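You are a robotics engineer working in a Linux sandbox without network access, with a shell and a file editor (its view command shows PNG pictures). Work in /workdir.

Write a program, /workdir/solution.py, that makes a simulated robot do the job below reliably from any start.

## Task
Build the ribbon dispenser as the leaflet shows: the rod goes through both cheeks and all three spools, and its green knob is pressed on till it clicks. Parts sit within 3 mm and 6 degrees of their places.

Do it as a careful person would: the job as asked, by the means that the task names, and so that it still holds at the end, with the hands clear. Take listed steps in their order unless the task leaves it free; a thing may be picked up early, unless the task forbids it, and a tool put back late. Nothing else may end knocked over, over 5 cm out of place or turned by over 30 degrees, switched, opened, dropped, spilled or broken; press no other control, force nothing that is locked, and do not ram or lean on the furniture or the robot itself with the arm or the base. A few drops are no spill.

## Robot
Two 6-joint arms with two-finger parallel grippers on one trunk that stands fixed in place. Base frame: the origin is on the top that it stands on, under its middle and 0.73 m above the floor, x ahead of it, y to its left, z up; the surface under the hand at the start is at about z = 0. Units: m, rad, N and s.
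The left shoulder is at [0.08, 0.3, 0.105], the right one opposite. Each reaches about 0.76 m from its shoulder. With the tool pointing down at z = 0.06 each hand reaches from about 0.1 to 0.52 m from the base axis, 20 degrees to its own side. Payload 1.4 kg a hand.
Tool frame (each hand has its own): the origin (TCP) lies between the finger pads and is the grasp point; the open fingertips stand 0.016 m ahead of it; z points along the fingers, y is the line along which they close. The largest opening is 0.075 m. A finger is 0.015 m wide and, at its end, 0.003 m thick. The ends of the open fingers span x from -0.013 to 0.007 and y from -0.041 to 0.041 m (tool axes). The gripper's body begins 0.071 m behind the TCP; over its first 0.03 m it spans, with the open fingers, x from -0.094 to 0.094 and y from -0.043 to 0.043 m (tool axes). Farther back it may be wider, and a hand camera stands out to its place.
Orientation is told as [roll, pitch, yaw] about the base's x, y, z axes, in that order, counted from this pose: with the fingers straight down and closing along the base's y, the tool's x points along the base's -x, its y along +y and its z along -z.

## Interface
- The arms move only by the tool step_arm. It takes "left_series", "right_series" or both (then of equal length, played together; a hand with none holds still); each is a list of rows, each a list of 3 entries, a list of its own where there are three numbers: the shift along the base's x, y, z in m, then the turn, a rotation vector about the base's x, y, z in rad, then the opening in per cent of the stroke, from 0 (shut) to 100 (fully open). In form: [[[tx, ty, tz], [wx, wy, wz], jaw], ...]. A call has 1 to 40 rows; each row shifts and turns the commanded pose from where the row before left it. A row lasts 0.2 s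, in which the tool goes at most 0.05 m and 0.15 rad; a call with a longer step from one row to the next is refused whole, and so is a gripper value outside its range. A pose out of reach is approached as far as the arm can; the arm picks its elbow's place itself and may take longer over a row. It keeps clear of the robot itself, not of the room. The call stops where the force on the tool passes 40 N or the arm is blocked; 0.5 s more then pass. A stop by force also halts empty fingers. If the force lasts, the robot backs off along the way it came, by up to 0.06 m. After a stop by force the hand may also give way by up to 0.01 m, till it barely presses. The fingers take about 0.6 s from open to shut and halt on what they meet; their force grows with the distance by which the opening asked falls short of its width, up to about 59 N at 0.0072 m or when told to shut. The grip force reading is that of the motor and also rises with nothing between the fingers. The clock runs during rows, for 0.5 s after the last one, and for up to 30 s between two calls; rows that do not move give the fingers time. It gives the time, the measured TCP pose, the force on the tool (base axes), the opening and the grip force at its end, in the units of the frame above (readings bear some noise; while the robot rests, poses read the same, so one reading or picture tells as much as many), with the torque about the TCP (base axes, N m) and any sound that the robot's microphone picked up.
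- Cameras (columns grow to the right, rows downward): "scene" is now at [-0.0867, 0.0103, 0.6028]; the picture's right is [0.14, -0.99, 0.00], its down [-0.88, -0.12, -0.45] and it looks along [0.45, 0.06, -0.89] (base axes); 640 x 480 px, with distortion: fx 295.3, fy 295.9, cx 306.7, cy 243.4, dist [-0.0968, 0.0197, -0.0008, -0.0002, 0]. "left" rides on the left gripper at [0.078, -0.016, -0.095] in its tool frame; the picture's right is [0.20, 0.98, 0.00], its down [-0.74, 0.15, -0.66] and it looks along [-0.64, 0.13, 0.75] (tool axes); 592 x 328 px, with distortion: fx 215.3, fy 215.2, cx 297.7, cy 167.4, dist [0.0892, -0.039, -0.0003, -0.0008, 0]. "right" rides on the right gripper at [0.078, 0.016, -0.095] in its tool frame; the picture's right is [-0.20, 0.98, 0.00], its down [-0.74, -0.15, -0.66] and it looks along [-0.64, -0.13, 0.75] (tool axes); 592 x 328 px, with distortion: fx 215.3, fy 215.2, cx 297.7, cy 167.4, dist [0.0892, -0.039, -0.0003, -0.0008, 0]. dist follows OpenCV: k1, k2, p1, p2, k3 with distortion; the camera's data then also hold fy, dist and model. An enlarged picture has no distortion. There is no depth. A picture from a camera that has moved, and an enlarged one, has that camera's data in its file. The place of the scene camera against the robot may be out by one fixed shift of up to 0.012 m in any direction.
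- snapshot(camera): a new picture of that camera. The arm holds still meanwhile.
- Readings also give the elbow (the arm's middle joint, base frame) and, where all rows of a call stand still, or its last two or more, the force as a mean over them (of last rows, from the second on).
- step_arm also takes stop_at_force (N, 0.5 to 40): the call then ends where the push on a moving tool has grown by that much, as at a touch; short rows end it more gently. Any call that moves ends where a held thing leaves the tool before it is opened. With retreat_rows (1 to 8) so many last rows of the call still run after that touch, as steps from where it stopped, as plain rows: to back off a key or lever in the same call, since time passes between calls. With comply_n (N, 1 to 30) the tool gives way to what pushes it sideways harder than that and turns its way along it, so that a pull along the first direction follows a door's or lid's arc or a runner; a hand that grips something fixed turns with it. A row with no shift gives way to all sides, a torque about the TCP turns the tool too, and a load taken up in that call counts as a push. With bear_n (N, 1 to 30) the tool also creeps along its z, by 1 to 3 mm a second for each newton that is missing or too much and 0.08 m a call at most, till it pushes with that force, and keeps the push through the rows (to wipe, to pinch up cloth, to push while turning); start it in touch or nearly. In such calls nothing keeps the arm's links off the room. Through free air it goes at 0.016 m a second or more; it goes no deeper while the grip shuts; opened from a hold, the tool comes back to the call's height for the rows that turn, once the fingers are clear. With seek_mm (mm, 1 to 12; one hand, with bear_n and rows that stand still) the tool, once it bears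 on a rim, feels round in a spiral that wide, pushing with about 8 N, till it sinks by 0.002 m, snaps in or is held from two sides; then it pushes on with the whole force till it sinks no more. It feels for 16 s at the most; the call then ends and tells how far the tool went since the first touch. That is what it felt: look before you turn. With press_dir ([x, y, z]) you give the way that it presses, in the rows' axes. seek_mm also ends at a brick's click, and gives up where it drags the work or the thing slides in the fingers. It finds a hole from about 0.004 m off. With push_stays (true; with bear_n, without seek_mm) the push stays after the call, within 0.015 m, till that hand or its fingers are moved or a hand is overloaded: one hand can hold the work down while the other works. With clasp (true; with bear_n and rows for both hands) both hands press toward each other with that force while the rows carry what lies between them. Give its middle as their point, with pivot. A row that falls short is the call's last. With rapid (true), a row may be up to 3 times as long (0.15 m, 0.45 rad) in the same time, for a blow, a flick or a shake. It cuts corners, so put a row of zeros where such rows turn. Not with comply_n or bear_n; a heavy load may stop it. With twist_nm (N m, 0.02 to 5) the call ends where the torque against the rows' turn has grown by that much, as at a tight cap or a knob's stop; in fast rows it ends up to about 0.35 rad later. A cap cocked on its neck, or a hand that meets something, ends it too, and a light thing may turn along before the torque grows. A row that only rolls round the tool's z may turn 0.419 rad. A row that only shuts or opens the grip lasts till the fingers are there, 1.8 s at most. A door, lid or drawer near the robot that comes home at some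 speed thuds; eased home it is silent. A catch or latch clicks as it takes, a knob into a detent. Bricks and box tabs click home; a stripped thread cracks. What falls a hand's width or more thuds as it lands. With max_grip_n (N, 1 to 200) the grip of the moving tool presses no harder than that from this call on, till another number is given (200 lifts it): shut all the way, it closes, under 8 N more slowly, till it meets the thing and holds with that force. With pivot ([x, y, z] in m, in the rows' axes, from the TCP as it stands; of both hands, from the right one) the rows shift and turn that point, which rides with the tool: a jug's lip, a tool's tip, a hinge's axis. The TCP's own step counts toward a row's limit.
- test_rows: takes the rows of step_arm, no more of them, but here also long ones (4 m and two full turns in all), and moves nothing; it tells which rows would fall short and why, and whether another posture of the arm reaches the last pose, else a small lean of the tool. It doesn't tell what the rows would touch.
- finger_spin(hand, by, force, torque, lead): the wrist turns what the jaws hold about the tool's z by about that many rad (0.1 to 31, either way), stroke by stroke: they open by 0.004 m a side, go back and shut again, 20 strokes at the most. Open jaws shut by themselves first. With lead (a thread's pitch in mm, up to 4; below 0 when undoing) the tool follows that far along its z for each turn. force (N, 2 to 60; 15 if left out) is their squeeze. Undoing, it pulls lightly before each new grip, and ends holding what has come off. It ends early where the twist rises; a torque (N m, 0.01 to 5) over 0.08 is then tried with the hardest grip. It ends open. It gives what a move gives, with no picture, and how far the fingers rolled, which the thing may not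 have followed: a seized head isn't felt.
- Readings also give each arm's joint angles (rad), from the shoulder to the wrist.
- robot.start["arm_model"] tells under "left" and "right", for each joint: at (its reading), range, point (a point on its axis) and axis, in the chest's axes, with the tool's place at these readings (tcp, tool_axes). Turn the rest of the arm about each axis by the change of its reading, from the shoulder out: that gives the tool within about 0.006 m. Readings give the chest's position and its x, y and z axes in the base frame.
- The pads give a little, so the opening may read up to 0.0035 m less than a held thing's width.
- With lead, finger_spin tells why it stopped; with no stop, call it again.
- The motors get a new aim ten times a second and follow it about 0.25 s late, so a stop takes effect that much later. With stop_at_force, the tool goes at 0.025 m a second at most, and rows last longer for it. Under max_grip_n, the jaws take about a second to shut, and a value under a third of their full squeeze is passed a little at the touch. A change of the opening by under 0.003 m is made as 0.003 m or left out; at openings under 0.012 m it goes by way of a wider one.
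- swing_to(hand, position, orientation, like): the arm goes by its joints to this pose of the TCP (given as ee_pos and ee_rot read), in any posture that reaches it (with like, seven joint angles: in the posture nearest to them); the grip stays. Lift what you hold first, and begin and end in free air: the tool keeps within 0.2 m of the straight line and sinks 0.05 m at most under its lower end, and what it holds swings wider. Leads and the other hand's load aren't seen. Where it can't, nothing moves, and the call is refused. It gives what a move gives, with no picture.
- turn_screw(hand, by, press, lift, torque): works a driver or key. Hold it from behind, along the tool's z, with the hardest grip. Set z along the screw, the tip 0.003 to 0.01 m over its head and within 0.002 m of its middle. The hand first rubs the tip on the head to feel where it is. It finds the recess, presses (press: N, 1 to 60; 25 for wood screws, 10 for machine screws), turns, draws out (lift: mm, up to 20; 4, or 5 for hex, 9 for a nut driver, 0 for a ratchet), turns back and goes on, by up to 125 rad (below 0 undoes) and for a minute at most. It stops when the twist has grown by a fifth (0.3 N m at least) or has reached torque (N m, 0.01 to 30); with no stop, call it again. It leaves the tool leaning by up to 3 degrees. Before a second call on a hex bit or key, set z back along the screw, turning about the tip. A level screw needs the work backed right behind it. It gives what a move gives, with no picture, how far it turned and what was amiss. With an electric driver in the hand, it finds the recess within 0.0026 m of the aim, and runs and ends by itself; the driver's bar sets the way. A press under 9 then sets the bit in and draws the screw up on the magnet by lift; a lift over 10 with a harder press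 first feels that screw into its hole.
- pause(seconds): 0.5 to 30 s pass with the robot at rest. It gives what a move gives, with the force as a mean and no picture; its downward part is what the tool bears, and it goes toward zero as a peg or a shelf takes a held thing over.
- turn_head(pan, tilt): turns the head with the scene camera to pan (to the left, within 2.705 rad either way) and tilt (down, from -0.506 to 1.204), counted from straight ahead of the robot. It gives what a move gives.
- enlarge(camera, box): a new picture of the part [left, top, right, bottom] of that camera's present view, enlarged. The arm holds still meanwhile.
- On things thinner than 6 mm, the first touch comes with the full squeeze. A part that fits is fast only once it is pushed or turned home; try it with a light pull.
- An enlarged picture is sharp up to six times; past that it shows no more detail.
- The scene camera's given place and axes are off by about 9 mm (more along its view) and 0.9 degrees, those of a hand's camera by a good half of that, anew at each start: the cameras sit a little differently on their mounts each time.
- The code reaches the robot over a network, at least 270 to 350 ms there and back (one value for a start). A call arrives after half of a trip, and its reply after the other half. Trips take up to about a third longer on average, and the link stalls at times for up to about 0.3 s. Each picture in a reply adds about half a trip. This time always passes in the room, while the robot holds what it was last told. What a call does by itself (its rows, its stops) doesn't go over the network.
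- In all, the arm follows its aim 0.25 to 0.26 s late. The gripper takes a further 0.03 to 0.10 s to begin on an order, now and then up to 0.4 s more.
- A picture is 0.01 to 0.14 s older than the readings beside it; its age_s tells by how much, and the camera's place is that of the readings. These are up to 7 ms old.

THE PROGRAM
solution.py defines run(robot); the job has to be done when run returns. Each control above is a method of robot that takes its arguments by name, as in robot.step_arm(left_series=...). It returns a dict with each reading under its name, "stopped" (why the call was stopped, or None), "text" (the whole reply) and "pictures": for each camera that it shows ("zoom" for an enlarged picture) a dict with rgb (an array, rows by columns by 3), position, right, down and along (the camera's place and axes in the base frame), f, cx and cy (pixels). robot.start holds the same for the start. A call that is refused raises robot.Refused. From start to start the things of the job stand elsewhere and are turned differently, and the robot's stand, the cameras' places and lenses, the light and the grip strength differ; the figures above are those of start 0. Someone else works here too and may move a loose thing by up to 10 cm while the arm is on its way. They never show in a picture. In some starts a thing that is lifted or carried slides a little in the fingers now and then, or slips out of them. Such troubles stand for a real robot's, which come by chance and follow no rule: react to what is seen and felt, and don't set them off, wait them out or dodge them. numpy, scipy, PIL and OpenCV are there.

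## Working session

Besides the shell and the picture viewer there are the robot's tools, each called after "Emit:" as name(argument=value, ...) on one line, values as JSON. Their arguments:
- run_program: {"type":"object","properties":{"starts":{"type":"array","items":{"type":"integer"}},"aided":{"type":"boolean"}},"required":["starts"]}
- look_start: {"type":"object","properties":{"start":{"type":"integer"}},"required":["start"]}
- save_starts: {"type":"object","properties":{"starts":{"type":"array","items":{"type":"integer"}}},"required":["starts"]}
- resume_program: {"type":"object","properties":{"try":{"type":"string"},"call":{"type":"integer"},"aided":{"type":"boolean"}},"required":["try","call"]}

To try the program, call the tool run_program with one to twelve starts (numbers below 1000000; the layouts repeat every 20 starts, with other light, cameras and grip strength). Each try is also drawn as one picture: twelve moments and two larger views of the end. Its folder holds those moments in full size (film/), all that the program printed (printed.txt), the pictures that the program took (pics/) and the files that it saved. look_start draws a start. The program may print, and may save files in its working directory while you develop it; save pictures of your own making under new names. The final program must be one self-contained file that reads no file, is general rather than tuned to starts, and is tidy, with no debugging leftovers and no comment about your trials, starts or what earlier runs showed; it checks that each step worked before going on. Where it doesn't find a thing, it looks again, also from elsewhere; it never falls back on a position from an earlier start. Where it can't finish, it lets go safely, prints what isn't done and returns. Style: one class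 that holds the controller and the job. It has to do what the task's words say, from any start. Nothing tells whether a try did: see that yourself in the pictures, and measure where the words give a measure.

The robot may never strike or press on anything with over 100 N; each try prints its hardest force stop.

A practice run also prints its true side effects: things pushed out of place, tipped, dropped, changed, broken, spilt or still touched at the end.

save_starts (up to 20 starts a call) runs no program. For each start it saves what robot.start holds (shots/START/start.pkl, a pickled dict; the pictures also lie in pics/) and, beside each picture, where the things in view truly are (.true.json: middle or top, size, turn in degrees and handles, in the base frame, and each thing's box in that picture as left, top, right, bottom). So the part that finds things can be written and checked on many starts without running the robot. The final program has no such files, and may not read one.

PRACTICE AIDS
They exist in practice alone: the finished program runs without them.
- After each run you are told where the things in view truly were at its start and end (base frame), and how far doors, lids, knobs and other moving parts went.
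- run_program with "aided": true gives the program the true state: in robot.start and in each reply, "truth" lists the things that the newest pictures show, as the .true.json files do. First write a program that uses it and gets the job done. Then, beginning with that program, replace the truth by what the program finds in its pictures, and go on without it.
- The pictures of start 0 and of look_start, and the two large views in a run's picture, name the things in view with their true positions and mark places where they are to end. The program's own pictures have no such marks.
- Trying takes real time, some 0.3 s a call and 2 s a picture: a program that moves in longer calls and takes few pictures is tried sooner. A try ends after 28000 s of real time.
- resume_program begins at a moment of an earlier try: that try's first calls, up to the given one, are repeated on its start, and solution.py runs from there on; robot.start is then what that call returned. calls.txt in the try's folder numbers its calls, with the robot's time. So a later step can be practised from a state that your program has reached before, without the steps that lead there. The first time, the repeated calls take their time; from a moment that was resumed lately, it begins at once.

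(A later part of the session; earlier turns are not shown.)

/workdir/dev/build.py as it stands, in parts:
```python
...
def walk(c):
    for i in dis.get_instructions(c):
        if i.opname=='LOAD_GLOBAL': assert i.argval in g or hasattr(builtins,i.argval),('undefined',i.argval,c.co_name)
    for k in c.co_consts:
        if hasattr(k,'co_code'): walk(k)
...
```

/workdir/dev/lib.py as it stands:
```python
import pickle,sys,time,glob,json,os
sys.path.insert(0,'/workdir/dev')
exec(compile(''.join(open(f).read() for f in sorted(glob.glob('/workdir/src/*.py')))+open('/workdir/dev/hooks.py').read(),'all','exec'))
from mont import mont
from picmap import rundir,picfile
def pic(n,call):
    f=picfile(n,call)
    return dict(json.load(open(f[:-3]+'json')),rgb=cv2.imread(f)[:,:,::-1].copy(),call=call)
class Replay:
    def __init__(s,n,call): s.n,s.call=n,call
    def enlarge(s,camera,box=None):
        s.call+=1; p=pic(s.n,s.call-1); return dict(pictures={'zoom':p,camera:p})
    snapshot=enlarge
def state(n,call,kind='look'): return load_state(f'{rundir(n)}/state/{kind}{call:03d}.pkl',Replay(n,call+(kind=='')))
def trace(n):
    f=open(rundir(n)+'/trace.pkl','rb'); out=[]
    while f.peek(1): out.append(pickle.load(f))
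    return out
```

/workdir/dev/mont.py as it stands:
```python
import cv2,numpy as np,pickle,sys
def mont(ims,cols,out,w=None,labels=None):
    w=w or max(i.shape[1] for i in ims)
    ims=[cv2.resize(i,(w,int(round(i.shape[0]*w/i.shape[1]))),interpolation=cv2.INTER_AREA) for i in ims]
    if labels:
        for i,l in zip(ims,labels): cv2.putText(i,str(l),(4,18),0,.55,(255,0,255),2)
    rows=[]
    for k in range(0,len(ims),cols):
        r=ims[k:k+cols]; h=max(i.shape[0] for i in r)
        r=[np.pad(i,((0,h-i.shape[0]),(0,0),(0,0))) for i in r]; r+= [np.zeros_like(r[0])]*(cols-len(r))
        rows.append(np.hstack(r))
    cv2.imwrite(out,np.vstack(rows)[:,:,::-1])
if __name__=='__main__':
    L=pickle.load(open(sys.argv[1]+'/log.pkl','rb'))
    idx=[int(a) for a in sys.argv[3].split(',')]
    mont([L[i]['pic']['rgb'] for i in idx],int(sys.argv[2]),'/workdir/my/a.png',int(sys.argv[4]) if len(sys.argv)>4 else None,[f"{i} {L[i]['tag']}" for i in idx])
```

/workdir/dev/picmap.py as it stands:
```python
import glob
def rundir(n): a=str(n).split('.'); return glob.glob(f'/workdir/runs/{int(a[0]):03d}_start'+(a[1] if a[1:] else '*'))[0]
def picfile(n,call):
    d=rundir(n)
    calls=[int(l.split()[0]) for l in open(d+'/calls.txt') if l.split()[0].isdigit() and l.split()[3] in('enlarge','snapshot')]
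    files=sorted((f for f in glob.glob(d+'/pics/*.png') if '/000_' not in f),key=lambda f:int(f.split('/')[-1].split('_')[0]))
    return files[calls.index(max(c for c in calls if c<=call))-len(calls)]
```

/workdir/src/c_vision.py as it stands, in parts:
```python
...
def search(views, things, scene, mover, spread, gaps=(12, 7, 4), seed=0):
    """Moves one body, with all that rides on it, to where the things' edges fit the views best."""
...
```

Emit:
run_program(starts=[205,207,214,215,216,217,218,219,220,221,222,223], aided=true)

```text
start 205: the program ran to its end; ended at 2202 s after 1135 calls; force stops 0; side effects: none; picture: runs/045_start205/film.png
truly, at the start (base frame, m): dispenser base middle [0.238, -0.103, 0.018], turned 35.0 degrees; red ribbon spool middle [0.425, 0.031, 0.036], turned 102.0 degrees; yellow ribbon spool middle [0.401, 0.145, 0.036], turned 102.0 degrees; blue ribbon spool middle [0.412, 0.09, 0.036], turned 102.0 degrees; dispenser cheek middle [0.158, 0.177, 0.037], turned -19.0 degrees; dispenser cheek middle [0.207, 0.161, 0.037], turned -19.0 degrees; dispenser rod middle [0.333, -0.335, 0.023], turned -76.0 degrees; end knob middle [0.271, -0.272, 0.022], turned 107.0 degrees; letter l type block middle [0.365, 0.283, 0.012], turned -77.0 degrees; letter a type block middle [0.343, 0.353, 0.012], turned -73.0 degrees; rod rest middle [0.308, -0.337, 0.012], turned -79.0 degrees; lock wedge middle [0.275, 0.281, 0.011], turned -79.0 degrees; letter t type block middle [0.264, 0.351, 0.012], turned -98.0 degrees; letter u type block middle [0.391, 0.454, 0.012], turned -159.0 degrees; spool rest middle [0.413, 0.086, 0.009], turned -78.0 degrees; letter h type block middle [0.395, 0.544, 0.012], turned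 -95.0 degrees
truly, at the end (base frame, m): dispenser base middle [0.222, 0.014, 0.018], turned -91.0 degrees; red ribbon spool middle [0.222, 0.047, 0.048], turned 179.0 degrees; yellow ribbon spool middle [0.222, 0.008, 0.048], turned 179.0 degrees; blue ribbon spool middle [0.222, -0.026, 0.048], turned -1.0 degrees; dispenser cheek middle [0.223, 0.08, 0.04], turned 89.0 degrees; dispenser cheek middle [0.221, -0.052, 0.04], turned -91.0 degrees; dispenser rod middle [0.222, 0.005, 0.048], turned -1.0 degrees; end knob middle [0.753, -0.458, 0.012], turned -179.0 degrees; letter t type block middle [0.268, 0.361, 0.012], turned -108.0 degrees; rod rest middle [0.309, -0.337, 0.012], turned -80.0 degrees; letter a type block middle [0.343, 0.353, 0.012], turned -73.0 degrees; lock wedge middle [0.279, 0.273, 0.011], turned -55.0 degrees; letter u type block middle [0.391, 0.454, 0.012], turned -159.0 degrees; letter l type block middle [0.365, 0.283, 0.012], turned -77.0 degrees; slotted rack middle [0.182, 0.169, 0.008], turned -109.0 degrees; spool rest middle [0.413, 0.086, 0.009], turned -78.0 degrees
Setback: the base has left the hand.
Setback: the cheek 2 has left the hand.
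Setback: the knob has left the hand.
Setback: the knob is not in sight.
Setback: the knob is not in sight.
Setback: the knob is not in sight.
Setback: the knob is not in sight.
Setback: the knob is not in sight.
Not done: knob.

start 207: the program ran to its end; ended at 830 s after 509 calls; force stops 0; side effects: none; picture: runs/045_start207/film.png
truly, at the start (base frame, m): dispenser base middle [0.212, -0.048, 0.018], turned -112.0 degrees; red ribbon spool middle [0.334, -0.041, 0.036], turned 81.0 degrees; yellow ribbon spool middle [0.351, 0.074, 0.036], turned 81.0 degrees; blue ribbon spool middle [0.343, 0.018, 0.036], turned 81.0 degrees; dispenser cheek middle [0.122, 0.134, 0.037], turned -15.0 degrees; dispenser cheek middle [0.172, 0.12, 0.037], turned -15.0 degrees; dispenser rod middle [0.23, -0.34, 0.023], turned -105.0 degrees; end knob middle [0.207, -0.255, 0.022], turned 78.0 degrees; letter a type block middle [0.299, 0.311, 0.012], turned -79.0 degrees; letter l type block middle [0.312, 0.24, 0.012], turned -83.0 degrees; rod rest middle [0.207, -0.329, 0.012], turned -109.0 degrees; letter u type block middle [0.358, 0.406, 0.012], turned -165.0 degrees; letter t type block middle [0.219, 0.319, 0.012], turned -104.0 degrees; lock wedge middle [0.223, 0.248, 0.011], turned -85.0 degrees; letter h type block middle [0.372, 0.495, 0.012], turned -101.0 degrees; type leaflet middle [0.586, 0.495, 0.133], turned -95.0 degrees
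truly, at the end (base frame, m): dispenser base middle [0.24, 0.024, 0.018], turned -96.0 degrees; red ribbon spool middle [0.243, 0.058, 0.048], turned 174.0 degrees; yellow ribbon spool middle [0.239, 0.018, 0.048], turned 174.0 degrees; blue ribbon spool middle [0.236, -0.015, 0.048], turned 174.0 degrees; dispenser cheek middle [0.247, 0.09, 0.04], turned 84.0 degrees; dispenser cheek middle [0.234, -0.041, 0.04], turned -96.0 degrees; dispenser rod middle [0.239, 0.019, 0.048], turned 174.0 degrees; end knob middle [0.248, 0.107, 0.048], turned 174.0 degrees; letter t type block middle [0.219, 0.319, 0.012], turned -104.0 degrees; rod rest middle [0.208, -0.33, 0.012], turned -109.0 degrees; letter a type block middle [0.299, 0.311, 0.012], turned -79.0 degrees; letter u type block middle [0.358, 0.406, 0.012], turned -165.0 degrees; lock wedge middle [0.223, 0.248, 0.011], turned -85.0 degrees; letter h type block middle [0.372, 0.495, 0.012], turned -101.0 degrees; letter l type block middle [0.312, 0.24, 0.012], turned -83.0 degrees; slotted rack middle [0.147, 0.128, 0.008], turned -105.0 degrees
Setback: the blue has left the hand.
Setback: the rod has left the hand.
The dispenser is built.

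start 214: the program ran to its end; ended at 964 s after 574 calls; force stops 0; side effects: none; picture: runs/045_start214/film.png
truly, at the start (base frame, m): dispenser base middle [0.133, -0.03, 0.018], turned 105.0 degrees; red ribbon spool middle [0.331, 0.109, 0.036], turned 82.0 degrees; yellow ribbon spool middle [0.346, 0.224, 0.036], turned 82.0 degrees; blue ribbon spool middle [0.339, 0.169, 0.036], turned 82.0 degrees; dispenser cheek middle [0.133, 0.202, 0.037], turned -29.0 degrees; dispenser cheek middle [0.179, 0.177, 0.037], turned -29.0 degrees; dispenser rod middle [0.284, -0.299, 0.023], turned -73.0 degrees; end knob middle [0.219, -0.239, 0.022], turned 110.0 degrees; letter l type block middle [0.295, 0.326, 0.012], turned -75.0 degrees; spool rest middle [0.338, 0.165, 0.009], turned -98.0 degrees; rod rest middle [0.259, -0.302, 0.012], turned -76.0 degrees; letter a type block middle [0.271, 0.395, 0.012], turned -71.0 degrees; lock wedge middle [0.205, 0.321, 0.011], turned -77.0 degrees; letter u type block middle [0.316, 0.497, 0.012], turned -157.0 degrees; dispenser leaflet middle [0.546, -0.081, 0.133], turned -91.0 degrees; slotted rack middle [0.156, 0.189, 0.008], turned -119.0 degrees
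truly, at the end (base frame, m): dispenser base middle [0.223, 0.008, 0.018], turned -91.0 degrees; red ribbon spool middle [0.224, 0.042, 0.048], turned -172.0 degrees; yellow ribbon spool middle [0.223, 0.002, 0.048], turned -169.0 degrees; blue ribbon spool middle [0.223, -0.032, 0.048], turned -1.0 degrees; dispenser cheek middle [0.225, 0.074, 0.04], turned 89.0 degrees; dispenser cheek middle [0.222, -0.058, 0.04], turned -91.0 degrees; dispenser rod middle [0.224, 0.003, 0.048], turned 179.0 degrees; end knob middle [0.225, 0.091, 0.048], turned -1.0 degrees; letter t type block middle [0.191, 0.39, 0.012], turned -96.0 degrees; letter a type block middle [0.271, 0.395, 0.012], turned -71.0 degrees; lock wedge middle [0.205, 0.321, 0.011], turned -77.0 degrees; letter l type block middle [0.295, 0.326, 0.012], turned -75.0 degrees; rod rest middle [0.259, -0.302, 0.012], turned -77.0 degrees; letter u type block middle [0.316, 0.497, 0.012], turned -157.0 degrees; letter h type block middle [0.316, 0.587, 0.012], turned -93.0 degrees; slotted rack middle [0.172, 0.17, 0.008], turned -118.0 degrees
Setback: the cheek 2 has left the hand.
Setback: the knob has left the hand.
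The dispenser is built.

start 215: the program ran to its end; ended at 868 s after 507 calls; force stops 0; side effects: none; picture: runs/045_start215/film.png
truly, at the start (base frame, m): dispenser base middle [0.216, -0.05, 0.018], turned -116.0 degrees; red ribbon spool middle [0.398, 0.049, 0.036], turned 85.0 degrees; yellow ribbon spool middle [0.409, 0.164, 0.036], turned 85.0 degrees; blue ribbon spool middle [0.404, 0.109, 0.036], turned 85.0 degrees; dispenser cheek middle [0.136, 0.191, 0.037], turned -25.0 degrees; dispenser cheek middle [0.183, 0.169, 0.037], turned -25.0 degrees; dispenser rod middle [0.394, -0.136, 0.023], turned -96.0 degrees; end knob middle [0.359, -0.056, 0.022], turned 87.0 degrees; letter l type block middle [0.324, 0.352, 0.012], turned -82.0 degrees; letter a type block middle [0.309, 0.423, 0.012], turned -78.0 degrees; lock wedge middle [0.234, 0.358, 0.011], turned -84.0 degrees; rod rest middle [0.37, -0.129, 0.012], turned -100.0 degrees; spool rest middle [0.403, 0.105, 0.009], turned -95.0 degrees; letter u type block middle [0.365, 0.519, 0.012], turned -164.0 degrees; dispenser leaflet middle [0.55, -0.064, 0.133], turned -94.0 degrees; slotted rack middle [0.16, 0.18, 0.008], turned -115.0 degrees
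truly, at the end (base frame, m): dispenser base middle [0.219, 0.002, 0.018], turned -90.0 degrees; red ribbon spool middle [0.219, 0.036, 0.048], turned 180.0 degrees; yellow ribbon spool middle [0.219, -0.004, 0.048], turned 180.0 degrees; blue ribbon spool middle [0.219, -0.038, 0.048], turned 0.0 degrees; dispenser cheek middle [0.22, 0.068, 0.04], turned 90.0 degrees; dispenser cheek middle [0.219, -0.064, 0.04], turned 90.0 degrees; dispenser rod middle [0.219, -0.003, 0.048], turned 0.0 degrees; end knob middle [0.22, 0.085, 0.048], turned 3.0 degrees; letter t type block middle [0.229, 0.428, 0.012], turned -103.0 degrees; lock wedge middle [0.234, 0.358, 0.011], turned -84.0 degrees; letter a type block middle [0.309, 0.423, 0.012], turned -78.0 degrees; letter l type block middle [0.324, 0.352, 0.012], turned -82.0 degrees; letter u type block middle [0.365, 0.519, 0.012], turned -164.0 degrees; slotted rack middle [0.174, 0.158, 0.008], turned -115.0 degrees; letter h type block middle [0.376, 0.609, 0.012], turned -100.0 degrees; rod rest middle [0.372, -0.129, 0.012], turned -100.0 degrees
Setback: the base is not where it was.
Setback: the blue has left the hand.
Setback: the rod has left the hand.
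The dispenser is built.

start 216: the program ran to its end; ended at 826 s after 464 calls; force stops 0; side effects: none; picture: runs/045_start216/film.png
truly, at the start (base frame, m): dispenser base middle [0.251, 0.034, 0.018], turned 92.0 degrees; red ribbon spool middle [0.425, 0.065, 0.036], turned 103.0 degrees; yellow ribbon spool middle [0.398, 0.178, 0.036], turned 103.0 degrees; blue ribbon spool middle [0.411, 0.124, 0.036], turned 103.0 degrees; dispenser cheek middle [0.238, 0.193, 0.037], turned 18.0 degrees; dispenser cheek middle [0.287, 0.209, 0.037], turned 18.0 degrees; dispenser rod middle [0.446, -0.113, 0.023], turned -80.0 degrees; end knob middle [0.389, -0.046, 0.022], turned 103.0 degrees; letter l type block middle [0.359, 0.367, 0.012], turned -75.0 degrees; lock wedge middle [0.269, 0.363, 0.011], turned -77.0 degrees; letter a type block middle [0.335, 0.436, 0.012], turned -71.0 degrees; slotted rack middle [0.263, 0.201, 0.008], turned -72.0 degrees; spool rest middle [0.412, 0.12, 0.009], turned -77.0 degrees; letter t type block middle [0.255, 0.432, 0.012], turned -96.0 degrees; rod rest middle [0.421, -0.113, 0.012], turned -83.0 degrees; letter u type block middle [0.381, 0.538, 0.012], turned -157.0 degrees
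truly, at the end (base frame, m): dispenser base middle [0.221, 0.018, 0.018], turned -91.0 degrees; red ribbon spool middle [0.222, 0.052, 0.048], turned 179.0 degrees; yellow ribbon spool middle [0.221, 0.012, 0.048], turned -114.0 degrees; blue ribbon spool middle [0.221, -0.022, 0.048], turned -117.0 degrees; dispenser cheek middle [0.221, -0.048, 0.04], turned 89.0 degrees; dispenser cheek middle [0.222, 0.084, 0.04], turned 89.0 degrees; dispenser rod middle [0.221, 0.013, 0.048], turned -1.0 degrees; end knob middle [0.222, 0.101, 0.048], turned 179.0 degrees; letter t type block middle [0.255, 0.432, 0.012], turned -96.0 degrees; lock wedge middle [0.269, 0.363, 0.011], turned -77.0 degrees; letter a type block middle [0.335, 0.436, 0.012], turned -71.0 degrees; letter l type block middle [0.359, 0.367, 0.012], turned -75.0 degrees; letter u type block middle [0.381, 0.538, 0.012], turned -157.0 degrees; slotted rack middle [0.262, 0.201, 0.008], turned -71.0 degrees; letter h type block middle [0.381, 0.628, 0.012], turned -93.0 degrees; spool rest middle [0.412, 0.12, 0.009], turned -77.0 degrees
Setback: the cheek 2 has left the hand.
Setback: the rod has left the hand.
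The dispenser is built.

start 217: the program ran to its end; ended at 929 s after 573 calls; force stops 0; side effects: none; picture: runs/045_start217/film.png
truly, at the start (base frame, m): dispenser base middle [0.194, -0.047, 0.018], turned 149.0 degrees; red ribbon spool middle [0.41, 0.089, 0.036], turned 84.0 degrees; yellow ribbon spool middle [0.423, 0.204, 0.036], turned 84.0 degrees; blue ribbon spool middle [0.417, 0.149, 0.036], turned 84.0 degrees; dispenser cheek middle [0.172, 0.18, 0.037], turned 23.0 degrees; dispenser cheek middle [0.22, 0.2, 0.037], turned 23.0 degrees; dispenser rod middle [0.324, -0.315, 0.023], turned -77.0 degrees; end knob middle [0.264, -0.251, 0.022], turned 106.0 degrees; letter l type block middle [0.386, 0.299, 0.012], turned -82.0 degrees; letter a type block middle [0.371, 0.371, 0.012], turned -78.0 degrees; lock wedge middle [0.297, 0.305, 0.011], turned -84.0 degrees; rod rest middle [0.299, -0.316, 0.012], turned -81.0 degrees; letter t type block middle [0.291, 0.376, 0.012], turned -103.0 degrees; spool rest middle [0.416, 0.145, 0.009], turned -96.0 degrees; letter u type block middle [0.427, 0.467, 0.012], turned -164.0 degrees; dispenser leaflet middle [0.585, -0.135, 0.133], turned -98.0 degrees
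truly, at the end (base frame, m): dispenser base middle [0.222, 0.017, 0.018], turned -90.0 degrees; red ribbon spool middle [0.222, 0.052, 0.048], turned -180.0 degrees; yellow ribbon spool middle [0.222, 0.012, 0.048], turned -180.0 degrees; blue ribbon spool middle [0.222, -0.023, 0.048], turned -180.0 degrees; dispenser cheek middle [0.222, -0.049, 0.04], turned 90.0 degrees; dispenser cheek middle [0.222, 0.083, 0.04], turned 90.0 degrees; dispenser rod middle [0.222, 0.012, 0.048], turned -180.0 degrees; end knob middle [0.222, 0.1, 0.048], turned 180.0 degrees; letter t type block middle [0.291, 0.376, 0.012], turned -103.0 degrees; lock wedge middle [0.297, 0.305, 0.011], turned -84.0 degrees; rod rest middle [0.302, -0.316, 0.012], turned -80.0 degrees; letter a type block middle [0.371, 0.371, 0.012], turned -78.0 degrees; letter l type block middle [0.386, 0.299, 0.012], turned -82.0 degrees; slotted rack middle [0.195, 0.19, 0.008], turned -67.0 degrees; letter u type block middle [0.427, 0.467, 0.012], turned -164.0 degrees; letter h type block middle [0.438, 0.557, 0.012], turned -100.0 degrees
Setback: the base is not where it was.
Setback: the yellow has left the hand.
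Setback: the knob has left the hand.
The dispenser is built.

start 218: the program ran to its end; ended at 820 s after 476 calls; force stops 0; side effects: none; picture: runs/045_start218/film.png
truly, at the start (base frame, m): dispenser base middle [0.266, 0.023, 0.018], turned -3.0 degrees; red ribbon spool middle [0.349, 0.167, 0.036], turned 78.0 degrees; yellow ribbon spool middle [0.373, 0.281, 0.036], turned 78.0 degrees; blue ribbon spool middle [0.362, 0.226, 0.036], turned 78.0 degrees; dispenser cheek middle [0.179, 0.238, 0.037], turned -33.0 degrees; dispenser cheek middle [0.223, 0.21, 0.037], turned -33.0 degrees; dispenser rod middle [0.26, -0.179, 0.023], turned -68.0 degrees; end knob middle [0.191, -0.125, 0.022], turned 115.0 degrees; spool rest middle [0.361, 0.222, 0.009], turned -102.0 degrees; letter l type block middle [0.309, 0.39, 0.012], turned -84.0 degrees; rod rest middle [0.236, -0.184, 0.012], turned -72.0 degrees; letter a type block middle [0.296, 0.462, 0.012], turned -80.0 degrees; lock wedge middle [0.22, 0.399, 0.011], turned -86.0 degrees; slotted rack middle [0.201, 0.224, 0.008], turned -123.0 degrees; dispenser leaflet middle [0.491, -0.1, 0.133], turned -95.0 degrees; letter u type block middle [0.356, 0.556, 0.012], turned -166.0 degrees
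truly, at the end (base frame, m): dispenser base middle [0.219, 0.025, 0.018], turned -91.0 degrees; red ribbon spool middle [0.22, 0.06, 0.048], turned -18.0 degrees; yellow ribbon spool middle [0.219, 0.02, 0.048], turned -87.0 degrees; blue ribbon spool middle [0.219, -0.015, 0.048], turned -91.0 degrees; dispenser cheek middle [0.22, 0.091, 0.04], turned -91.0 degrees; dispenser cheek middle [0.218, -0.041, 0.04], turned -91.0 degrees; dispenser rod middle [0.219, 0.019, 0.048], turned 179.0 degrees; end knob middle [0.221, 0.107, 0.048], turned 179.0 degrees; lock wedge middle [0.22, 0.399, 0.011], turned -86.0 degrees; letter t type block middle [0.217, 0.47, 0.012], turned -105.0 degrees; letter a type block middle [0.296, 0.462, 0.012], turned -80.0 degrees; letter l type block middle [0.309, 0.39, 0.012], turned -84.0 degrees; slotted rack middle [0.224, 0.21, 0.008], turned -123.0 degrees; letter u type block middle [0.356, 0.556, 0.012], turned -166.0 degrees; rod rest middle [0.237, -0.184, 0.012], turned -72.0 degrees; spool rest middle [0.361, 0.222, 0.009], turned -102.0 degrees
Setback: the cheek 2 has left the hand.
Setback: the knob has left the hand.
The dispenser is built.

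start 219: the program ran to its end; ended at 769 s after 457 calls; force stops 0; side effects: none; picture: runs/045_start219/film.png
truly, at the start (base frame, m): dispenser base middle [0.235, -0.037, 0.018], turned 85.0 degrees; red ribbon spool middle [0.387, 0.098, 0.036], turned 76.0 degrees; yellow ribbon spool middle [0.415, 0.21, 0.036], turned 76.0 degrees; blue ribbon spool middle [0.401, 0.156, 0.036], turned 76.0 degrees; dispenser cheek middle [0.245, 0.217, 0.037], turned 9.0 degrees; dispenser cheek middle [0.296, 0.225, 0.037], turned 9.0 degrees; dispenser rod middle [0.412, -0.199, 0.023], turned -94.0 degrees; end knob middle [0.374, -0.12, 0.022], turned 89.0 degrees; letter l type block middle [0.368, 0.325, 0.012], turned -80.0 degrees; letter a type block middle [0.351, 0.395, 0.012], turned -76.0 degrees; rod rest middle [0.388, -0.193, 0.012], turned -98.0 degrees; lock wedge middle [0.278, 0.328, 0.011], turned -82.0 degrees; spool rest middle [0.4, 0.152, 0.009], turned -104.0 degrees; slotted rack middle [0.271, 0.221, 0.008], turned -81.0 degrees; letter t type block middle [0.271, 0.399, 0.012], turned -101.0 degrees; letter u type block middle [0.405, 0.493, 0.012], turned -162.0 degrees
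truly, at the end (base frame, m): dispenser base middle [0.22, 0.023, 0.018], turned -90.0 degrees; red ribbon spool middle [0.22, 0.057, 0.048], turned -180.0 degrees; yellow ribbon spool middle [0.22, 0.017, 0.048], turned -180.0 degrees; blue ribbon spool middle [0.22, -0.017, 0.048], turned -129.0 degrees; dispenser cheek middle [0.22, -0.043, 0.04], turned 90.0 degrees; dispenser cheek middle [0.22, 0.089, 0.04], turned 90.0 degrees; dispenser rod middle [0.22, 0.017, 0.048], turned 0.0 degrees; end knob middle [0.22, 0.105, 0.048], turned 4.0 degrees; letter t type block middle [0.271, 0.399, 0.012], turned -101.0 degrees; lock wedge middle [0.278, 0.328, 0.011], turned -82.0 degrees; letter a type block middle [0.351, 0.395, 0.012], turned -76.0 degrees; letter l type block middle [0.368, 0.325, 0.012], turned -80.0 degrees; slotted rack middle [0.269, 0.221, 0.008], turned -81.0 degrees; letter u type block middle [0.405, 0.493, 0.012], turned -162.0 degrees; letter h type block middle [0.414, 0.583, 0.012], turned -98.0 degrees; rod rest middle [0.389, -0.193, 0.012], turned -98.0 degrees
Setback: the cheek 1 has left the hand.
Setback: the rod has left the hand.
The dispenser is built.

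start 220: the program ran to its end; ended at 855 s after 530 calls; force stops 0; side effects: none; picture: runs/045_start220/film.png
truly, at the start (base frame, m): dispenser base middle [0.227, -0.079, 0.018], turned 2.0 degrees; red ribbon spool middle [0.356, 0.065, 0.036], turned 90.0 degrees; yellow ribbon spool middle [0.357, 0.181, 0.036], turned 90.0 degrees; blue ribbon spool middle [0.357, 0.125, 0.036], turned 90.0 degrees; dispenser cheek middle [0.073, 0.086, 0.037], turned 31.0 degrees; dispenser cheek middle [0.117, 0.113, 0.037], turned 31.0 degrees; dispenser rod middle [0.279, -0.241, 0.023], turned -53.0 degrees; end knob middle [0.198, -0.208, 0.022], turned 130.0 degrees; letter l type block middle [0.27, 0.269, 0.012], turned -75.0 degrees; letter a type block middle [0.247, 0.338, 0.012], turned -71.0 degrees; dispenser leaflet middle [0.531, -0.163, 0.133], turned -88.0 degrees; rod rest middle [0.257, -0.253, 0.012], turned -56.0 degrees; letter u type block middle [0.292, 0.44, 0.012], turned -157.0 degrees; spool rest middle [0.357, 0.121, 0.009], turned -90.0 degrees; lock wedge middle [0.18, 0.265, 0.011], turned -77.0 degrees; letter t type block middle [0.167, 0.334, 0.012], turned -96.0 degrees
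truly, at the end (base frame, m): dispenser base middle [0.22, 0.024, 0.018], turned -90.0 degrees; red ribbon spool middle [0.22, 0.058, 0.048], turned -180.0 degrees; yellow ribbon spool middle [0.22, 0.019, 0.048], turned -118.0 degrees; blue ribbon spool middle [0.22, -0.015, 0.048], turned -88.0 degrees; dispenser cheek middle [0.22, -0.041, 0.04], turned 90.0 degrees; dispenser cheek middle [0.22, 0.09, 0.04], turned 90.0 degrees; dispenser rod middle [0.22, 0.019, 0.048], turned -180.0 degrees; end knob middle [0.22, 0.107, 0.048], turned 180.0 degrees; letter a type block middle [0.247, 0.338, 0.012], turned -71.0 degrees; letter t type block middle [0.167, 0.334, 0.012], turned -96.0 degrees; letter u type block middle [0.292, 0.44, 0.012], turned -157.0 degrees; lock wedge middle [0.18, 0.265, 0.011], turned -77.0 degrees; letter l type block middle [0.27, 0.269, 0.012], turned -75.0 degrees; letter h type block middle [0.293, 0.53, 0.012], turned -93.0 degrees; rod rest middle [0.257, -0.253, 0.012], turned -57.0 degrees; type leaflet middle [0.506, 0.559, 0.133], turned -87.0 degrees
Setback: the cheek 2 has left the hand.
Setback: the rod has left the hand.
The dispenser is built.

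start 221: the program ran to its end; ended at 779 s after 447 calls; force stops 0; side effects: none; picture: runs/045_start221/film.png
truly, at the start (base frame, m): dispenser base middle [0.187, 0.053, 0.018], turned -168.0 degrees; red ribbon spool middle [0.363, 0.119, 0.036], turned 82.0 degrees; yellow ribbon spool middle [0.38, 0.234, 0.036], turned 82.0 degrees; blue ribbon spool middle [0.372, 0.179, 0.036], turned 82.0 degrees; dispenser cheek middle [0.241, 0.211, 0.037], turned 33.0 degrees; dispenser cheek middle [0.284, 0.239, 0.037], turned 33.0 degrees; dispenser rod middle [0.385, -0.131, 0.023], turned -106.0 degrees; end knob middle [0.364, -0.046, 0.022], turned 77.0 degrees; spool rest middle [0.371, 0.175, 0.009], turned -98.0 degrees; slotted rack middle [0.263, 0.225, 0.008], turned -57.0 degrees; letter l type block middle [0.386, 0.463, 0.012], turned -84.0 degrees; rod rest middle [0.363, -0.12, 0.012], turned -110.0 degrees; lock wedge middle [0.296, 0.472, 0.011], turned -86.0 degrees; letter a type block middle [0.372, 0.535, 0.012], turned -80.0 degrees; letter t type block middle [0.293, 0.542, 0.012], turned -105.0 degrees; dispenser leaflet middle [0.593, 0.059, 0.133], turned -95.0 degrees
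truly, at the end (base frame, m): dispenser base middle [0.223, 0.018, 0.018], turned -91.0 degrees; red ribbon spool middle [0.223, 0.052, 0.048], turned -87.0 degrees; yellow ribbon spool middle [0.223, 0.012, 0.048], turned -95.0 degrees; blue ribbon spool middle [0.222, -0.022, 0.048], turned -1.0 degrees; dispenser cheek middle [0.222, -0.048, 0.04], turned 89.0 degrees; dispenser cheek middle [0.224, 0.084, 0.04], turned 89.0 degrees; dispenser rod middle [0.223, 0.012, 0.048], turned -1.0 degrees; end knob middle [0.224, 0.1, 0.048], turned 179.0 degrees; lock wedge middle [0.296, 0.472, 0.011], turned -86.0 degrees; letter t type block middle [0.293, 0.542, 0.012], turned -105.0 degrees; letter l type block middle [0.386, 0.463, 0.012], turned -84.0 degrees; slotted rack middle [0.264, 0.225, 0.008], turned -57.0 degrees; letter a type block middle [0.372, 0.535, 0.012], turned -80.0 degrees; spool rest middle [0.371, 0.175, 0.009], turned -98.0 degrees; letter u type block middle [0.432, 0.629, 0.012], turned -166.0 degrees; rod rest middle [0.364, -0.121, 0.012], turned -109.0 degrees
Setback: the red has left the hand.
Setback: the rod has left the hand.
The dispenser is built.

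start 222: the program ran to its end; ended at 780 s after 441 calls; force stops 0; side effects: none; picture: runs/045_start222/film.png
truly, at the start (base frame, m): dispenser base middle [0.239, 0.089, 0.018], turned 20.0 degrees; red ribbon spool middle [0.387, 0.17, 0.036], turned 92.0 degrees; yellow ribbon spool middle [0.383, 0.286, 0.036], turned 92.0 degrees; blue ribbon spool middle [0.385, 0.23, 0.036], turned 92.0 degrees; dispenser cheek middle [0.242, 0.229, 0.037], turned 22.0 degrees; dispenser cheek middle [0.29, 0.249, 0.037], turned 22.0 degrees; dispenser rod middle [0.338, -0.146, 0.023], turned -94.0 degrees; end knob middle [0.299, -0.067, 0.022], turned 89.0 degrees; spool rest middle [0.385, 0.226, 0.009], turned -88.0 degrees; letter l type block middle [0.331, 0.414, 0.012], turned -77.0 degrees; slotted rack middle [0.266, 0.239, 0.008], turned -68.0 degrees; rod rest middle [0.314, -0.14, 0.012], turned -98.0 degrees; letter a type block middle [0.309, 0.483, 0.012], turned -73.0 degrees; dispenser leaflet middle [0.556, 0.045, 0.133], turned -86.0 degrees; letter u type block middle [0.357, 0.584, 0.012], turned -159.0 degrees; letter h type block middle [0.36, 0.674, 0.012], turned -95.0 degrees
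truly, at the end (base frame, m): dispenser base middle [0.215, 0.019, 0.018], turned -90.0 degrees; red ribbon spool middle [0.214, 0.054, 0.048], turned -171.0 degrees; yellow ribbon spool middle [0.215, 0.013, 0.048], turned -55.0 degrees; blue ribbon spool middle [0.215, -0.02, 0.048], turned 0.0 degrees; dispenser cheek middle [0.215, -0.047, 0.04], turned 90.0 degrees; dispenser cheek middle [0.214, 0.085, 0.04], turned 90.0 degrees; dispenser rod middle [0.215, 0.014, 0.048], turned -180.0 degrees; end knob middle [0.214, 0.102, 0.048], turned -180.0 degrees; lock wedge middle [0.241, 0.412, 0.011], turned -79.0 degrees; letter t type block middle [0.229, 0.481, 0.012], turned -98.0 degrees; letter l type block middle [0.331, 0.414, 0.012], turned -77.0 degrees; letter a type block middle [0.309, 0.483, 0.012], turned -73.0 degrees; slotted rack middle [0.266, 0.24, 0.008], turned -68.0 degrees; letter u type block middle [0.357, 0.584, 0.012], turned -159.0 degrees; spool rest middle [0.385, 0.226, 0.009], turned -88.0 degrees; rod rest middle [0.314, -0.14, 0.012], turned -98.0 degrees
Setback: the cheek 2 has left the hand.
Setback: the rod has left the hand.
The dispenser is built.

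start 223: the program ran to its end; ended at 802 s after 334 calls; force stops 0; side effects: none; picture: runs/045_start223/film.png
truly, at the start (base frame, m): dispenser base middle [0.186, 0.002, 0.018], turned 51.0 degrees; red ribbon spool middle [0.328, 0.166, 0.036], turned 83.0 degrees; yellow ribbon spool middle [0.342, 0.281, 0.036], turned 83.0 degrees; blue ribbon spool middle [0.335, 0.225, 0.036], turned 83.0 degrees; dispenser cheek middle [0.157, 0.181, 0.037], turned 4.0 degrees; dispenser cheek middle [0.209, 0.185, 0.037], turned 4.0 degrees; dispenser rod middle [0.383, -0.165, 0.023], turned -76.0 degrees; end knob middle [0.322, -0.102, 0.022], turned 107.0 degrees; spool rest middle [0.335, 0.221, 0.009], turned -97.0 degrees; rod rest middle [0.358, -0.167, 0.012], turned -79.0 degrees; letter l type block middle [0.263, 0.394, 0.012], turned -75.0 degrees; letter a type block middle [0.239, 0.463, 0.012], turned -71.0 degrees; slotted rack middle [0.183, 0.183, 0.008], turned -86.0 degrees; dispenser leaflet middle [0.524, 0.041, 0.133], turned -85.0 degrees; letter t type block middle [0.159, 0.458, 0.012], turned -96.0 degrees; letter u type block middle [0.283, 0.566, 0.012], turned -157.0 degrees
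truly, at the end (base frame, m): dispenser base middle [0.222, 0.017, 0.018], turned -90.0 degrees; red ribbon spool middle [0.328, 0.166, 0.036], turned 83.0 degrees; yellow ribbon spool middle [0.342, 0.281, 0.036], turned 83.0 degrees; blue ribbon spool middle [0.335, 0.225, 0.036], turned 83.0 degrees; dispenser cheek middle [0.124, 0.332, 0.004], turned 90.0 degrees; dispenser cheek middle [0.222, 0.083, 0.04], turned 90.0 degrees; dispenser rod middle [0.383, -0.165, 0.023], turned -76.0 degrees; end knob middle [0.322, -0.102, 0.022], turned 107.0 degrees; lock wedge middle [0.173, 0.389, 0.011], turned -77.0 degrees; letter l type block middle [0.263, 0.394, 0.012], turned -75.0 degrees; letter a type block middle [0.239, 0.463, 0.012], turned -71.0 degrees; letter u type block middle [0.283, 0.566, 0.012], turned -157.0 degrees; spool rest middle [0.335, 0.221, 0.009], turned -97.0 degrees; slotted rack middle [0.183, 0.183, 0.008], turned -86.0 degrees; rod rest middle [0.358, -0.167, 0.012], turned -79.0 degrees; type leaflet middle [0.494, 0.689, 0.133], turned -87.0 degrees
Setback: the cheek 2 has left the hand.
Setback: the cheek 2 is out of reach.
Setback: the cheek 2 is not where it seemed to be.
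Setback: the cheek 2 is not where it seemed to be.
Setback: the cheek 2 is out of reach.
Setback: the cheek 2 is out of reach.
Setback: the cheek 2 is out of reach.
Setback: the cheek 2 is out of reach.
Not done: cheek 2, red, yellow, blue, rod, knob.
```

```bash
cd /workdir && cp -r src bak/src_run045 && cd dev && cat > t87.py <<'E'
from lib import *
import re
for n,name in [a.split(':') for a in sys.argv[1:]]:
    log=open(rundir(n)+'/log.txt').read(); c0=int(re.search(r'\[(\d+) \d+\] DROP '+name,log)[1]); print(n,c0)
    for c,m,k,r in trace(n):
        if c0-1<=c<=c0+11:
            print('  ',c,m,'L',np.array(r.get('left_ee_pos',0))*1e3,'R',np.array(r.get('right_ee_pos',0))*1e3,[(t['centre'],t['tilt']) for t in r.get('truth') or [] if name in t['name']][:2])
E
python3 t87.py 45.223:cheek 45.205:knob | cut -c1-170
```

```text
45.223 80
   79 step_arm L [166.7 187.4  59.9] R [ 212.7 -411.1  127.2] [([0.158, 0.181, 0.037], 1), ([0.222, 0.083, 0.04], 0)]
   80 step_arm L [167.3 187.4  78.2] R [ 212.7 -411.1  127.2] [([0.158, 0.181, 0.056], 1), ([0.222, 0.083, 0.04], 0)]
   81 step_arm L [182.5 147.  157.6] R [ 212.7 -411.1  127.2] [([0.121, 0.332, 0.02], 100), ([0.222, 0.083, 0.04], 0)]
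   82 step_arm L [182.5 147.  157.6] R [ 213.  -411.   127.1] [([0.121, 0.332, 0.02], 100), ([0.222, 0.083, 0.04], 0)]
   83 step_arm L [182.5 147.  157.6] R [ 212.9 -411.   127.1] [([0.121, 0.332, 0.02], 100), ([0.222, 0.083, 0.04], 0)]
   84 step_arm L [182.5 147.  157.6] R [ 215.6 -411.1  170. ] [([0.121, 0.332, 0.02], 100), ([0.222, 0.083, 0.04], 0)]
   85 step_arm L [182.5 147.  157.6] R [ 211.2 -410.8  127.5] [([0.121, 0.332, 0.02], 100), ([0.222, 0.083, 0.04], 0)]
   86 step_arm L [182.3 147.3 157.6] R [ 211.2 -410.8  127.5] [([0.121, 0.332, 0.02], 100), ([0.222, 0.083, 0.04], 0)]
   87 step_arm L [182.3 146.8 158. ] R [ 211.2 -410.8  127.5] [([0.121, 0.332, 0.02], 100), ([0.222, 0.083, 0.04], 0)]
   88 step_arm L [191.6 136.6 201.8] R [ 211.2 -410.8  127.5] [([0.121, 0.332, 0.02], 100), ([0.222, 0.083, 0.04], 0)]
   89 step_arm L [214.3 412.5 131.6] R [ 211.2 -410.8  127.5] [([0.121, 0.332, 0.02], 100), ([0.222, 0.083, 0.04], 0)]
   90 enlarge L 0.0 R 0.0 [([0.121, 0.332, 0.02], 100), ([0.222, 0.083, 0.04], 0)]
   91 enlarge L 0.0 R 0.0 [([0.121, 0.332, 0.02], 100), ([0.222, 0.083, 0.04], 0)]
45.205 450
   449 step_arm L [ 263.6 -269.1   47.2] R [ 216.8 -403.9  130. ] [([0.273, -0.273, 0.023], 90)]
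   450 step_arm L [ 262.5 -268.5   69.8] R [ 216.8 -403.9  130. ] [([0.273, -0.272, 0.045], 90)]
   451 step_arm L [ 278.6 -243.4  123.3] R [ 216.8 -403.9  130. ] [([0.564, -0.445, 0.012], 90)]
   452 step_arm L [ 278.6 -243.5  123.3] R [ 217.  -402.9  129.5] [([0.705, -0.455, 0.012], 90)]
   453 step_arm L [ 278.6 -243.4  123.3] R [ 217.3 -402.6  129.4] [([0.753, -0.458, 0.012], 90)]
   454 step_arm L [ 278.6 -243.4  123.4] R [ 221.  -404.1  170.2] [([0.753, -0.458, 0.012], 90)]
   455 step_arm L [ 278.6 -243.5  123.3] R [ 215.4 -404.8  126.6] [([0.753, -0.458, 0.012], 90)]
   456 step_arm L [ 278.6 -243.4  123.3] R [ 215.3 -404.8  126.6] [([0.753, -0.458, 0.012], 90)]
   457 step_arm L [ 278.6 -243.4  121.5] R [ 215.3 -404.8  126.6] [([0.753, -0.458, 0.012], 90)]
   458 step_arm L [ 264.7 -222.1  153.9] R [ 215.3 -404.8  126.6] [([0.753, -0.458, 0.012], 90)]
   459 step_arm L [220.3 412.8 136.2] R [ 215.3 -404.8  126.6] [([0.753, -0.458, 0.012], 90)]
   460 enlarge L 0.0 R 0.0 [([0.753, -0.458, 0.012], 90)]
   461 enlarge L 0.0 R 0.0 [([0.753, -0.458, 0.012], 90)]
```

```bash
cd /workdir && python3 dev/build.py final && python3 - <<'E'
import ast,re
s=open('/workdir/solution.py').read(); t=ast.parse(s)
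names=[n.id for n in ast.walk(t) if isinstance(n,ast.Name) and isinstance(n.ctx,ast.Load)]+[n.attr for n in ast.walk(t) if isinstance(n,ast.Attribute) and isinstance(n.ctx,ast.Load)]
for n in ast.walk(t):
    if isinstance(n,ast.FunctionDef):
        if n.name not in names: print('unused def',n.name)
        loads={m.id for m in ast.walk(n) if isinstance(m,ast.Name) and isinstance(m.ctx,ast.Load)}
        for a in [a.arg for a in n.args.args]+[m.id for m in ast.walk(n) if isinstance(m,ast.Name) and isinstance(m.ctx,ast.Store)]:
            if a not in loads and a!='_': print('unused local',n.name,a)
    if isinstance(n,ast.Attribute) and isinstance(n.ctx,ast.Store) and n.attr not in names: print('unused attr',n.attr)
for n in t.body:
    if isinstance(n,ast.Assign):
        for m in ast.walk(n):
            if isinstance(m,ast.Name) and isinstance(m.ctx,ast.Store) and m.id not in names: print('unused const',m.id)
L=s.split('\n'); print([sum(len(l)>k for l in L) for k in (120,125,130)], sum(isinstance(n,ast.ClassDef) for n in ast.walk(t)))
E
sed -n 1,175p solution.py
```

```text
2090 lines
unused def run
unused def __init__
unused const _
[31, 7, 1] 1
from types import SimpleNamespace

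import cv2
import numpy as np
from scipy.spatial import ConvexHull
from scipy.spatial.transform import Rotation

MM = 1e-3
DEG = np.pi / 180
X, Y, Z = np.eye(3)
DOWN = np.diag([-1.0, 1.0, -1.0])


# ---------------------------------------------------------------- poses

def rot(vector):
    return Rotation.from_rotvec(vector).as_matrix()


def rotvec(matrix):
    return Rotation.from_matrix(matrix).as_rotvec()


def frame(position=(0, 0, 0), axes=None):
    pose = np.eye(4)
    pose[:3, 3] = position
    if axes is not None:
        pose[:3, :3] = axes
    return pose


def inverse(pose):
    return frame(-pose[:3, :3].T @ pose[:3, 3], pose[:3, :3].T)


def apply(pose, points):
    return np.asarray(points, float) @ pose[:3, :3].T + pose[:3, 3]


def nudge(pose, twist):
    """Shifts a pose and turns it about its own origin, both in the world's axes."""
    return frame(pose[:3, 3] + twist[:3], rot(twist[3:]) @ pose[:3, :3])


def twist_to(pose, goal):
    return np.r_[goal[:3, 3] - pose[:3, 3], rotvec(goal[:3, :3] @ pose[:3, :3].T)]


def distance(pose, other):
    return float(np.linalg.norm(pose[:3, 3] - other[:3, 3]))


def unit(vector):
    return vector / np.maximum(np.linalg.norm(vector, axis=-1, keepdims=True), 1e-12)


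def wrap(angle, period=2 * np.pi):
    return (angle + period / 2) % period - period / 2


def heading(vector):
    return np.arctan2(vector[1], vector[0])


def grid(*ranges):
    return np.stack(np.meshgrid(*ranges, indexing="ij"), -1).reshape(-1, len(ranges))


def turn_between(a, b):
    """The smallest turn that takes direction a to direction b."""
    axis = np.cross(a, b)
    return rot(unit(axis) * np.arctan2(np.linalg.norm(axis), a @ b))


# ---------------------------------------------------------------- shapes
# A shape is a few convex solids and points along the edges that a camera may see. Sizes are in mm.

def edge_points(a, b, spacing=2.0):
    count = max(1, int(round(np.linalg.norm(b - a) / spacing)))
    share = (np.arange(count) + 0.5) / count
    return np.c_[(a + share[:, None] * (b - a)) * MM, np.tile(unit(b - a), (count, 1))]


def solid(corners, colour, outlined=True):
    """A convex solid. Its gentle edges keep both face normals, since they show only in outline."""
    hull = ConvexHull(np.array(corners, float))
    edges = [np.zeros((0, 12))]
    for face, others in enumerate(hull.neighbors if outlined else []):
        for k, other in enumerate(others):
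            near, far = hull.equations[[face, other], :3]
            if other < face or near @ far > 0.99999:
                continue
            points = edge_points(*hull.points[np.delete(hull.simplices[face], k)])
            normals = np.r_[near, far] if near @ far > np.cos(20 * DEG) else np.zeros(6)
            edges.append(np.c_[points, np.tile(normals, (len(points), 1))])
    planes = np.unique(np.round(hull.equations, 4), axis=0) * [1, 1, 1, MM]
    corners = hull.points[hull.vertices] * MM
    middle = (corners.min(0) + corners.max(0)) / 2
    body = SimpleNamespace(planes=planes, colour=colour, corners=corners, middle=middle,
                           radius=np.linalg.norm(corners - middle, axis=1).max())
    return SimpleNamespace(solids=[body], edges=np.vstack(edges))


def drawn(points):
    """A closed line on a surface, such as the rim of a hole."""
    points = np.array(points, float)
    edges = np.vstack([edge_points(a, b) for a, b in zip(points, np.roll(points, -1, 0))])
    return SimpleNamespace(solids=[], edges=np.c_[edges, np.zeros((len(edges), 6))])


def union(*shapes):
    return SimpleNamespace(solids=[s for shape in shapes for s in shape.solids],
                           edges=np.vstack([shape.edges for shape in shapes]))


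def prism(outline, axis, low, high, colour, outlined=True):
    return solid([np.insert(np.array(p, float), axis, w) for p in outline for w in (low, high)], colour, outlined)


def rectangle(half_x, half_y, x=0.0, y=0.0):
    return [(x + a * half_x, y + b * half_y) for a, b in ((1, 1), (-1, 1), (-1, -1), (1, -1))]


def ring(x, radius, sides=40):
    return [(x, radius * np.cos(a), radius * np.sin(a)) for a in np.arange(sides) * 2 * np.pi / sides]


def lathe(profile, colour):
    return solid([p for x, radius in profile for p in ring(x, radius)], colour)


def mirrored(outline):
    return list(outline) + [(-a, b) for a, b in outline]


# Every part has its x axis along the rod, pointing from the knob's end to the black head's end.

PLATE = 18.0
HOLE = 30.0
TAB = 9.7
AXIS = (PLATE + HOLE) * MM
ROD_HEIGHT = AXIS - 0.4 * MM
SLOT = 66.0 * MM
ROD = 163.0 * MM     # from the middle of the head to the tip
SPOOLS = {"red": (30, -34), "yellow": (24, 6), "blue": (18, 40)}     # width and middle of the bay
CHEEKS = ("cheek 1", "cheek 2")
BOARDS = {"base": (85, 40), "rod rest": (100, 45), "rack": (42, 40), "spool rest": (85, 35)}


def trough(half_length, bottom, outside, height):
    outline = [(8.35, 0), (outside, 0), (outside, height), (8.15 + height, height)]
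    return [prism([(side * y, bottom + z) for y, z in outline], 0, -half_length, half_length, "wood") for side in (1, -1)]


def slots(x, z, half_width, half_length):
    return [drawn([(*p, z) for p in rectangle(half_width, half_length, side * x)]) for side in (1, -1)]


def base_shape():
    outline = [(a * (80 + 5 * np.cos(t)), b * (35 + 5 * np.sin(t)))
               for a in (1, -1) for b in (1, -1) for t in np.linspace(0, np.pi / 2, 7)]
    section = mirrored([(6.05, PLATE), (6.05, PLATE + 12.8), (3.05, PLATE + 16.85)])
    dividers = [prism([(x + dx, z) for dx, z in section], 1, -20, 20, "wood") for x in (-55.5, -12.5, 24.5, 55.5)]
    return union(prism(outline, 2, PLATE - 15.7, PLATE, "wood"), *trough(61.5, PLATE, 27.05, 14), *dividers,
                 *slots(66.05, PLATE, 4.25, 20.3))


def cheek_shape():
    arc = [(23.8 * np.cos(t), 23.8 * np.sin(t)) for t in np.linspace(11.8, 168.2, 25) * DEG]
    tab = mirrored([(20, -HOLE), (20, -HOLE - TAB)])
    return union(prism(arc + mirrored([(30.5, -HOLE)]), 0, -4, 4, "wood"), prism(tab, 0, -4, 4, "wood"),
                 drawn(ring(4, 5.5, 24)), drawn(ring(-4, 5.5, 24)))


def spool_shape(colour):
```

```bash
cd /workdir && for f in src/*.py; do awk -v f=$(basename $f) 'length>120 && $0 !~ /^ *(note|checkpoint)\(/ {print substr(f,1,1)":"FNR": "$0}' $f; done
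```

```text
b:19:     return [prism([(side * y, bottom + z) for y, z in outline], 0, -half_length, half_length, "wood") for side in (1, -1)]
c:339:         stray = np.abs(twist_to(frame(), inverse(mover.expected) @ mover.local) / mover.slack)[mover.slack > MM].max(initial=0)
d:56:     return [frame([*(MAP_LOW + CELL * np.array(cell)), 0], rot(Z * yaws[which[cell]])) for cell in peaks(best, 0.08, 12, 5)]
d:66:     """Things that are no part of the job, as heights on the table's grid: the wider they are, the higher they may be."""
d:88:     heat = cv2.GaussianBlur(fresh, (0, 0), size * MM / 3 / CELL) / (1 + np.square((cells - last)[..., :2] / 0.15).sum(-1))
d:156:         if all(np.linalg.norm(twist_to(pose, other) * np.repeat([20, 1], 3)) > (0.12 if long else 0.4) for other in poses):
f:89:          for pad, cost in ((10, 0), (12.5, 0.7)) for grip in family(yaws, tilts, (0, 0, 0), (0, 0, pad), width, False, cost)]
g:19:             hand.command, hand.sag, hand.push, hand.side = hand.local, np.zeros(6), np.zeros(3), np.sign(hand.local[1, 3])
g:101:             self.reading = self.robot.step_arm(**{key: rows[first:first + 40] for key, rows in series.items()}, **options)
g:124:         """Whether the arm would meet the robot itself on its way to this pose, or to one a little nearer to its body."""
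g:138:             goal = frame(self.hands[hand].arm.points[0] * [1, 1, 0] + [0.15, 0.11 * side, 0.13], tool_axes(10 * side, 0))
g:223:             if max(fit[0] for fit in fits) < 0.6 and all(np.linalg.norm(guess[:3, 3] - other) > 0.05 for other in others):
g:226:                 fits.append((self.fit_board(board, guess, (0, 90 if board.name == "rack" else 180), view), view, remember(family)))
g:304:         """Tries a part in a seat, or shifted along it; gives the fit's quality and what the part then is attached by."""
g:307:         lock_on([view], [part], scene, part, [play * [stretch, 1, 1, 1, 1, 1] for stretch in (2, 4, 4)] + [3 * play] * 2)
g:308:         free = clearance(corners(part), [other for other in self.family(holder) if other.name in SPOOLS and other is not part])
g:324:         fits = [self.fit_seated(part, camera, *seat) for seat in seats if shows(whole, (where(seat[0]) @ seat[1])[:3, 3])]
g:369:         roots, shares = [thing for thing in self.things.values() if thing.parent is None and thing.name not in self.lost], {}
g:400:         lean, tilt = np.arcsin(np.abs(tools[:, 2, 1]).clip(0, 1)) / DEG, np.arctan2(-tools[:, 2, 0], -tools[:, 2, 2]) / DEG
g:408:             0.5 * ramp(angles[::2, 2], 2.2, 2.6) + 3 * ramp((on_map(self.clutter, points) - points[..., 2]).max(1), 0, 0.02)
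g:428:                         shut = clearance(apply(starts[first] @ grip.pose, self.bulk(hand, grip.width)), self.apart_from(name))
g:430:                         ways.append(SimpleNamespace(cost=cost + extra + grip.cost, hand=hand, grip=grip, opening=opening,
g:449:         return gripper.load is not None and self.gap(hand) > 0.4 * gripper.grip.width and self.reading[hand + "_grasp_force"] > 5
g:601:                 margin = np.minimum.accumulate(solve_arm(self.hands[take.hand].arm, np.array(poses) @ take.grip.pose)[1])
g:683:                 plans.append((carry.cost + (onward.cost if onward else 100) + 2 * (holder is None) + 0.02 * rank, carry, holder))
g:704:                 fingers = body(hand, hand_shape(take.grip.width + 0.008, self.cameras[hand].local), None, frame(Z), None)
g:711:                         cost = 4 * ramp(margin, 0.6, 0) ** 2 + 100 * (margin < 0.15) - 3 * facing + 2 * ramp(room, 0.015, 0)
g:786:         self.go(hand, poses((0, 3.5, 6, 9), (0, 3.5, 5, 3), (0, 3, 1, 1), (0, -2, -3, -1), (0, 0, -3, 0)), 0.0015, shake=0.008)
g:886:         place = frame(np.array([self.rod_tip()[0] + depth - 11, *aside]) * MM + (AXIS + MM / 2) * Z, self.hands["left"].roll)
g:955:         return [name for name in PLACES if name not in self.things or self.things[name].parent is not self.things["base"]
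g:982:                 or abs(place[0, 0]) < np.cos(6 * DEG) or np.linalg.norm(place[:3, 3] - (PLACES[name], 0, AXIS)) > 3 * MM]
```

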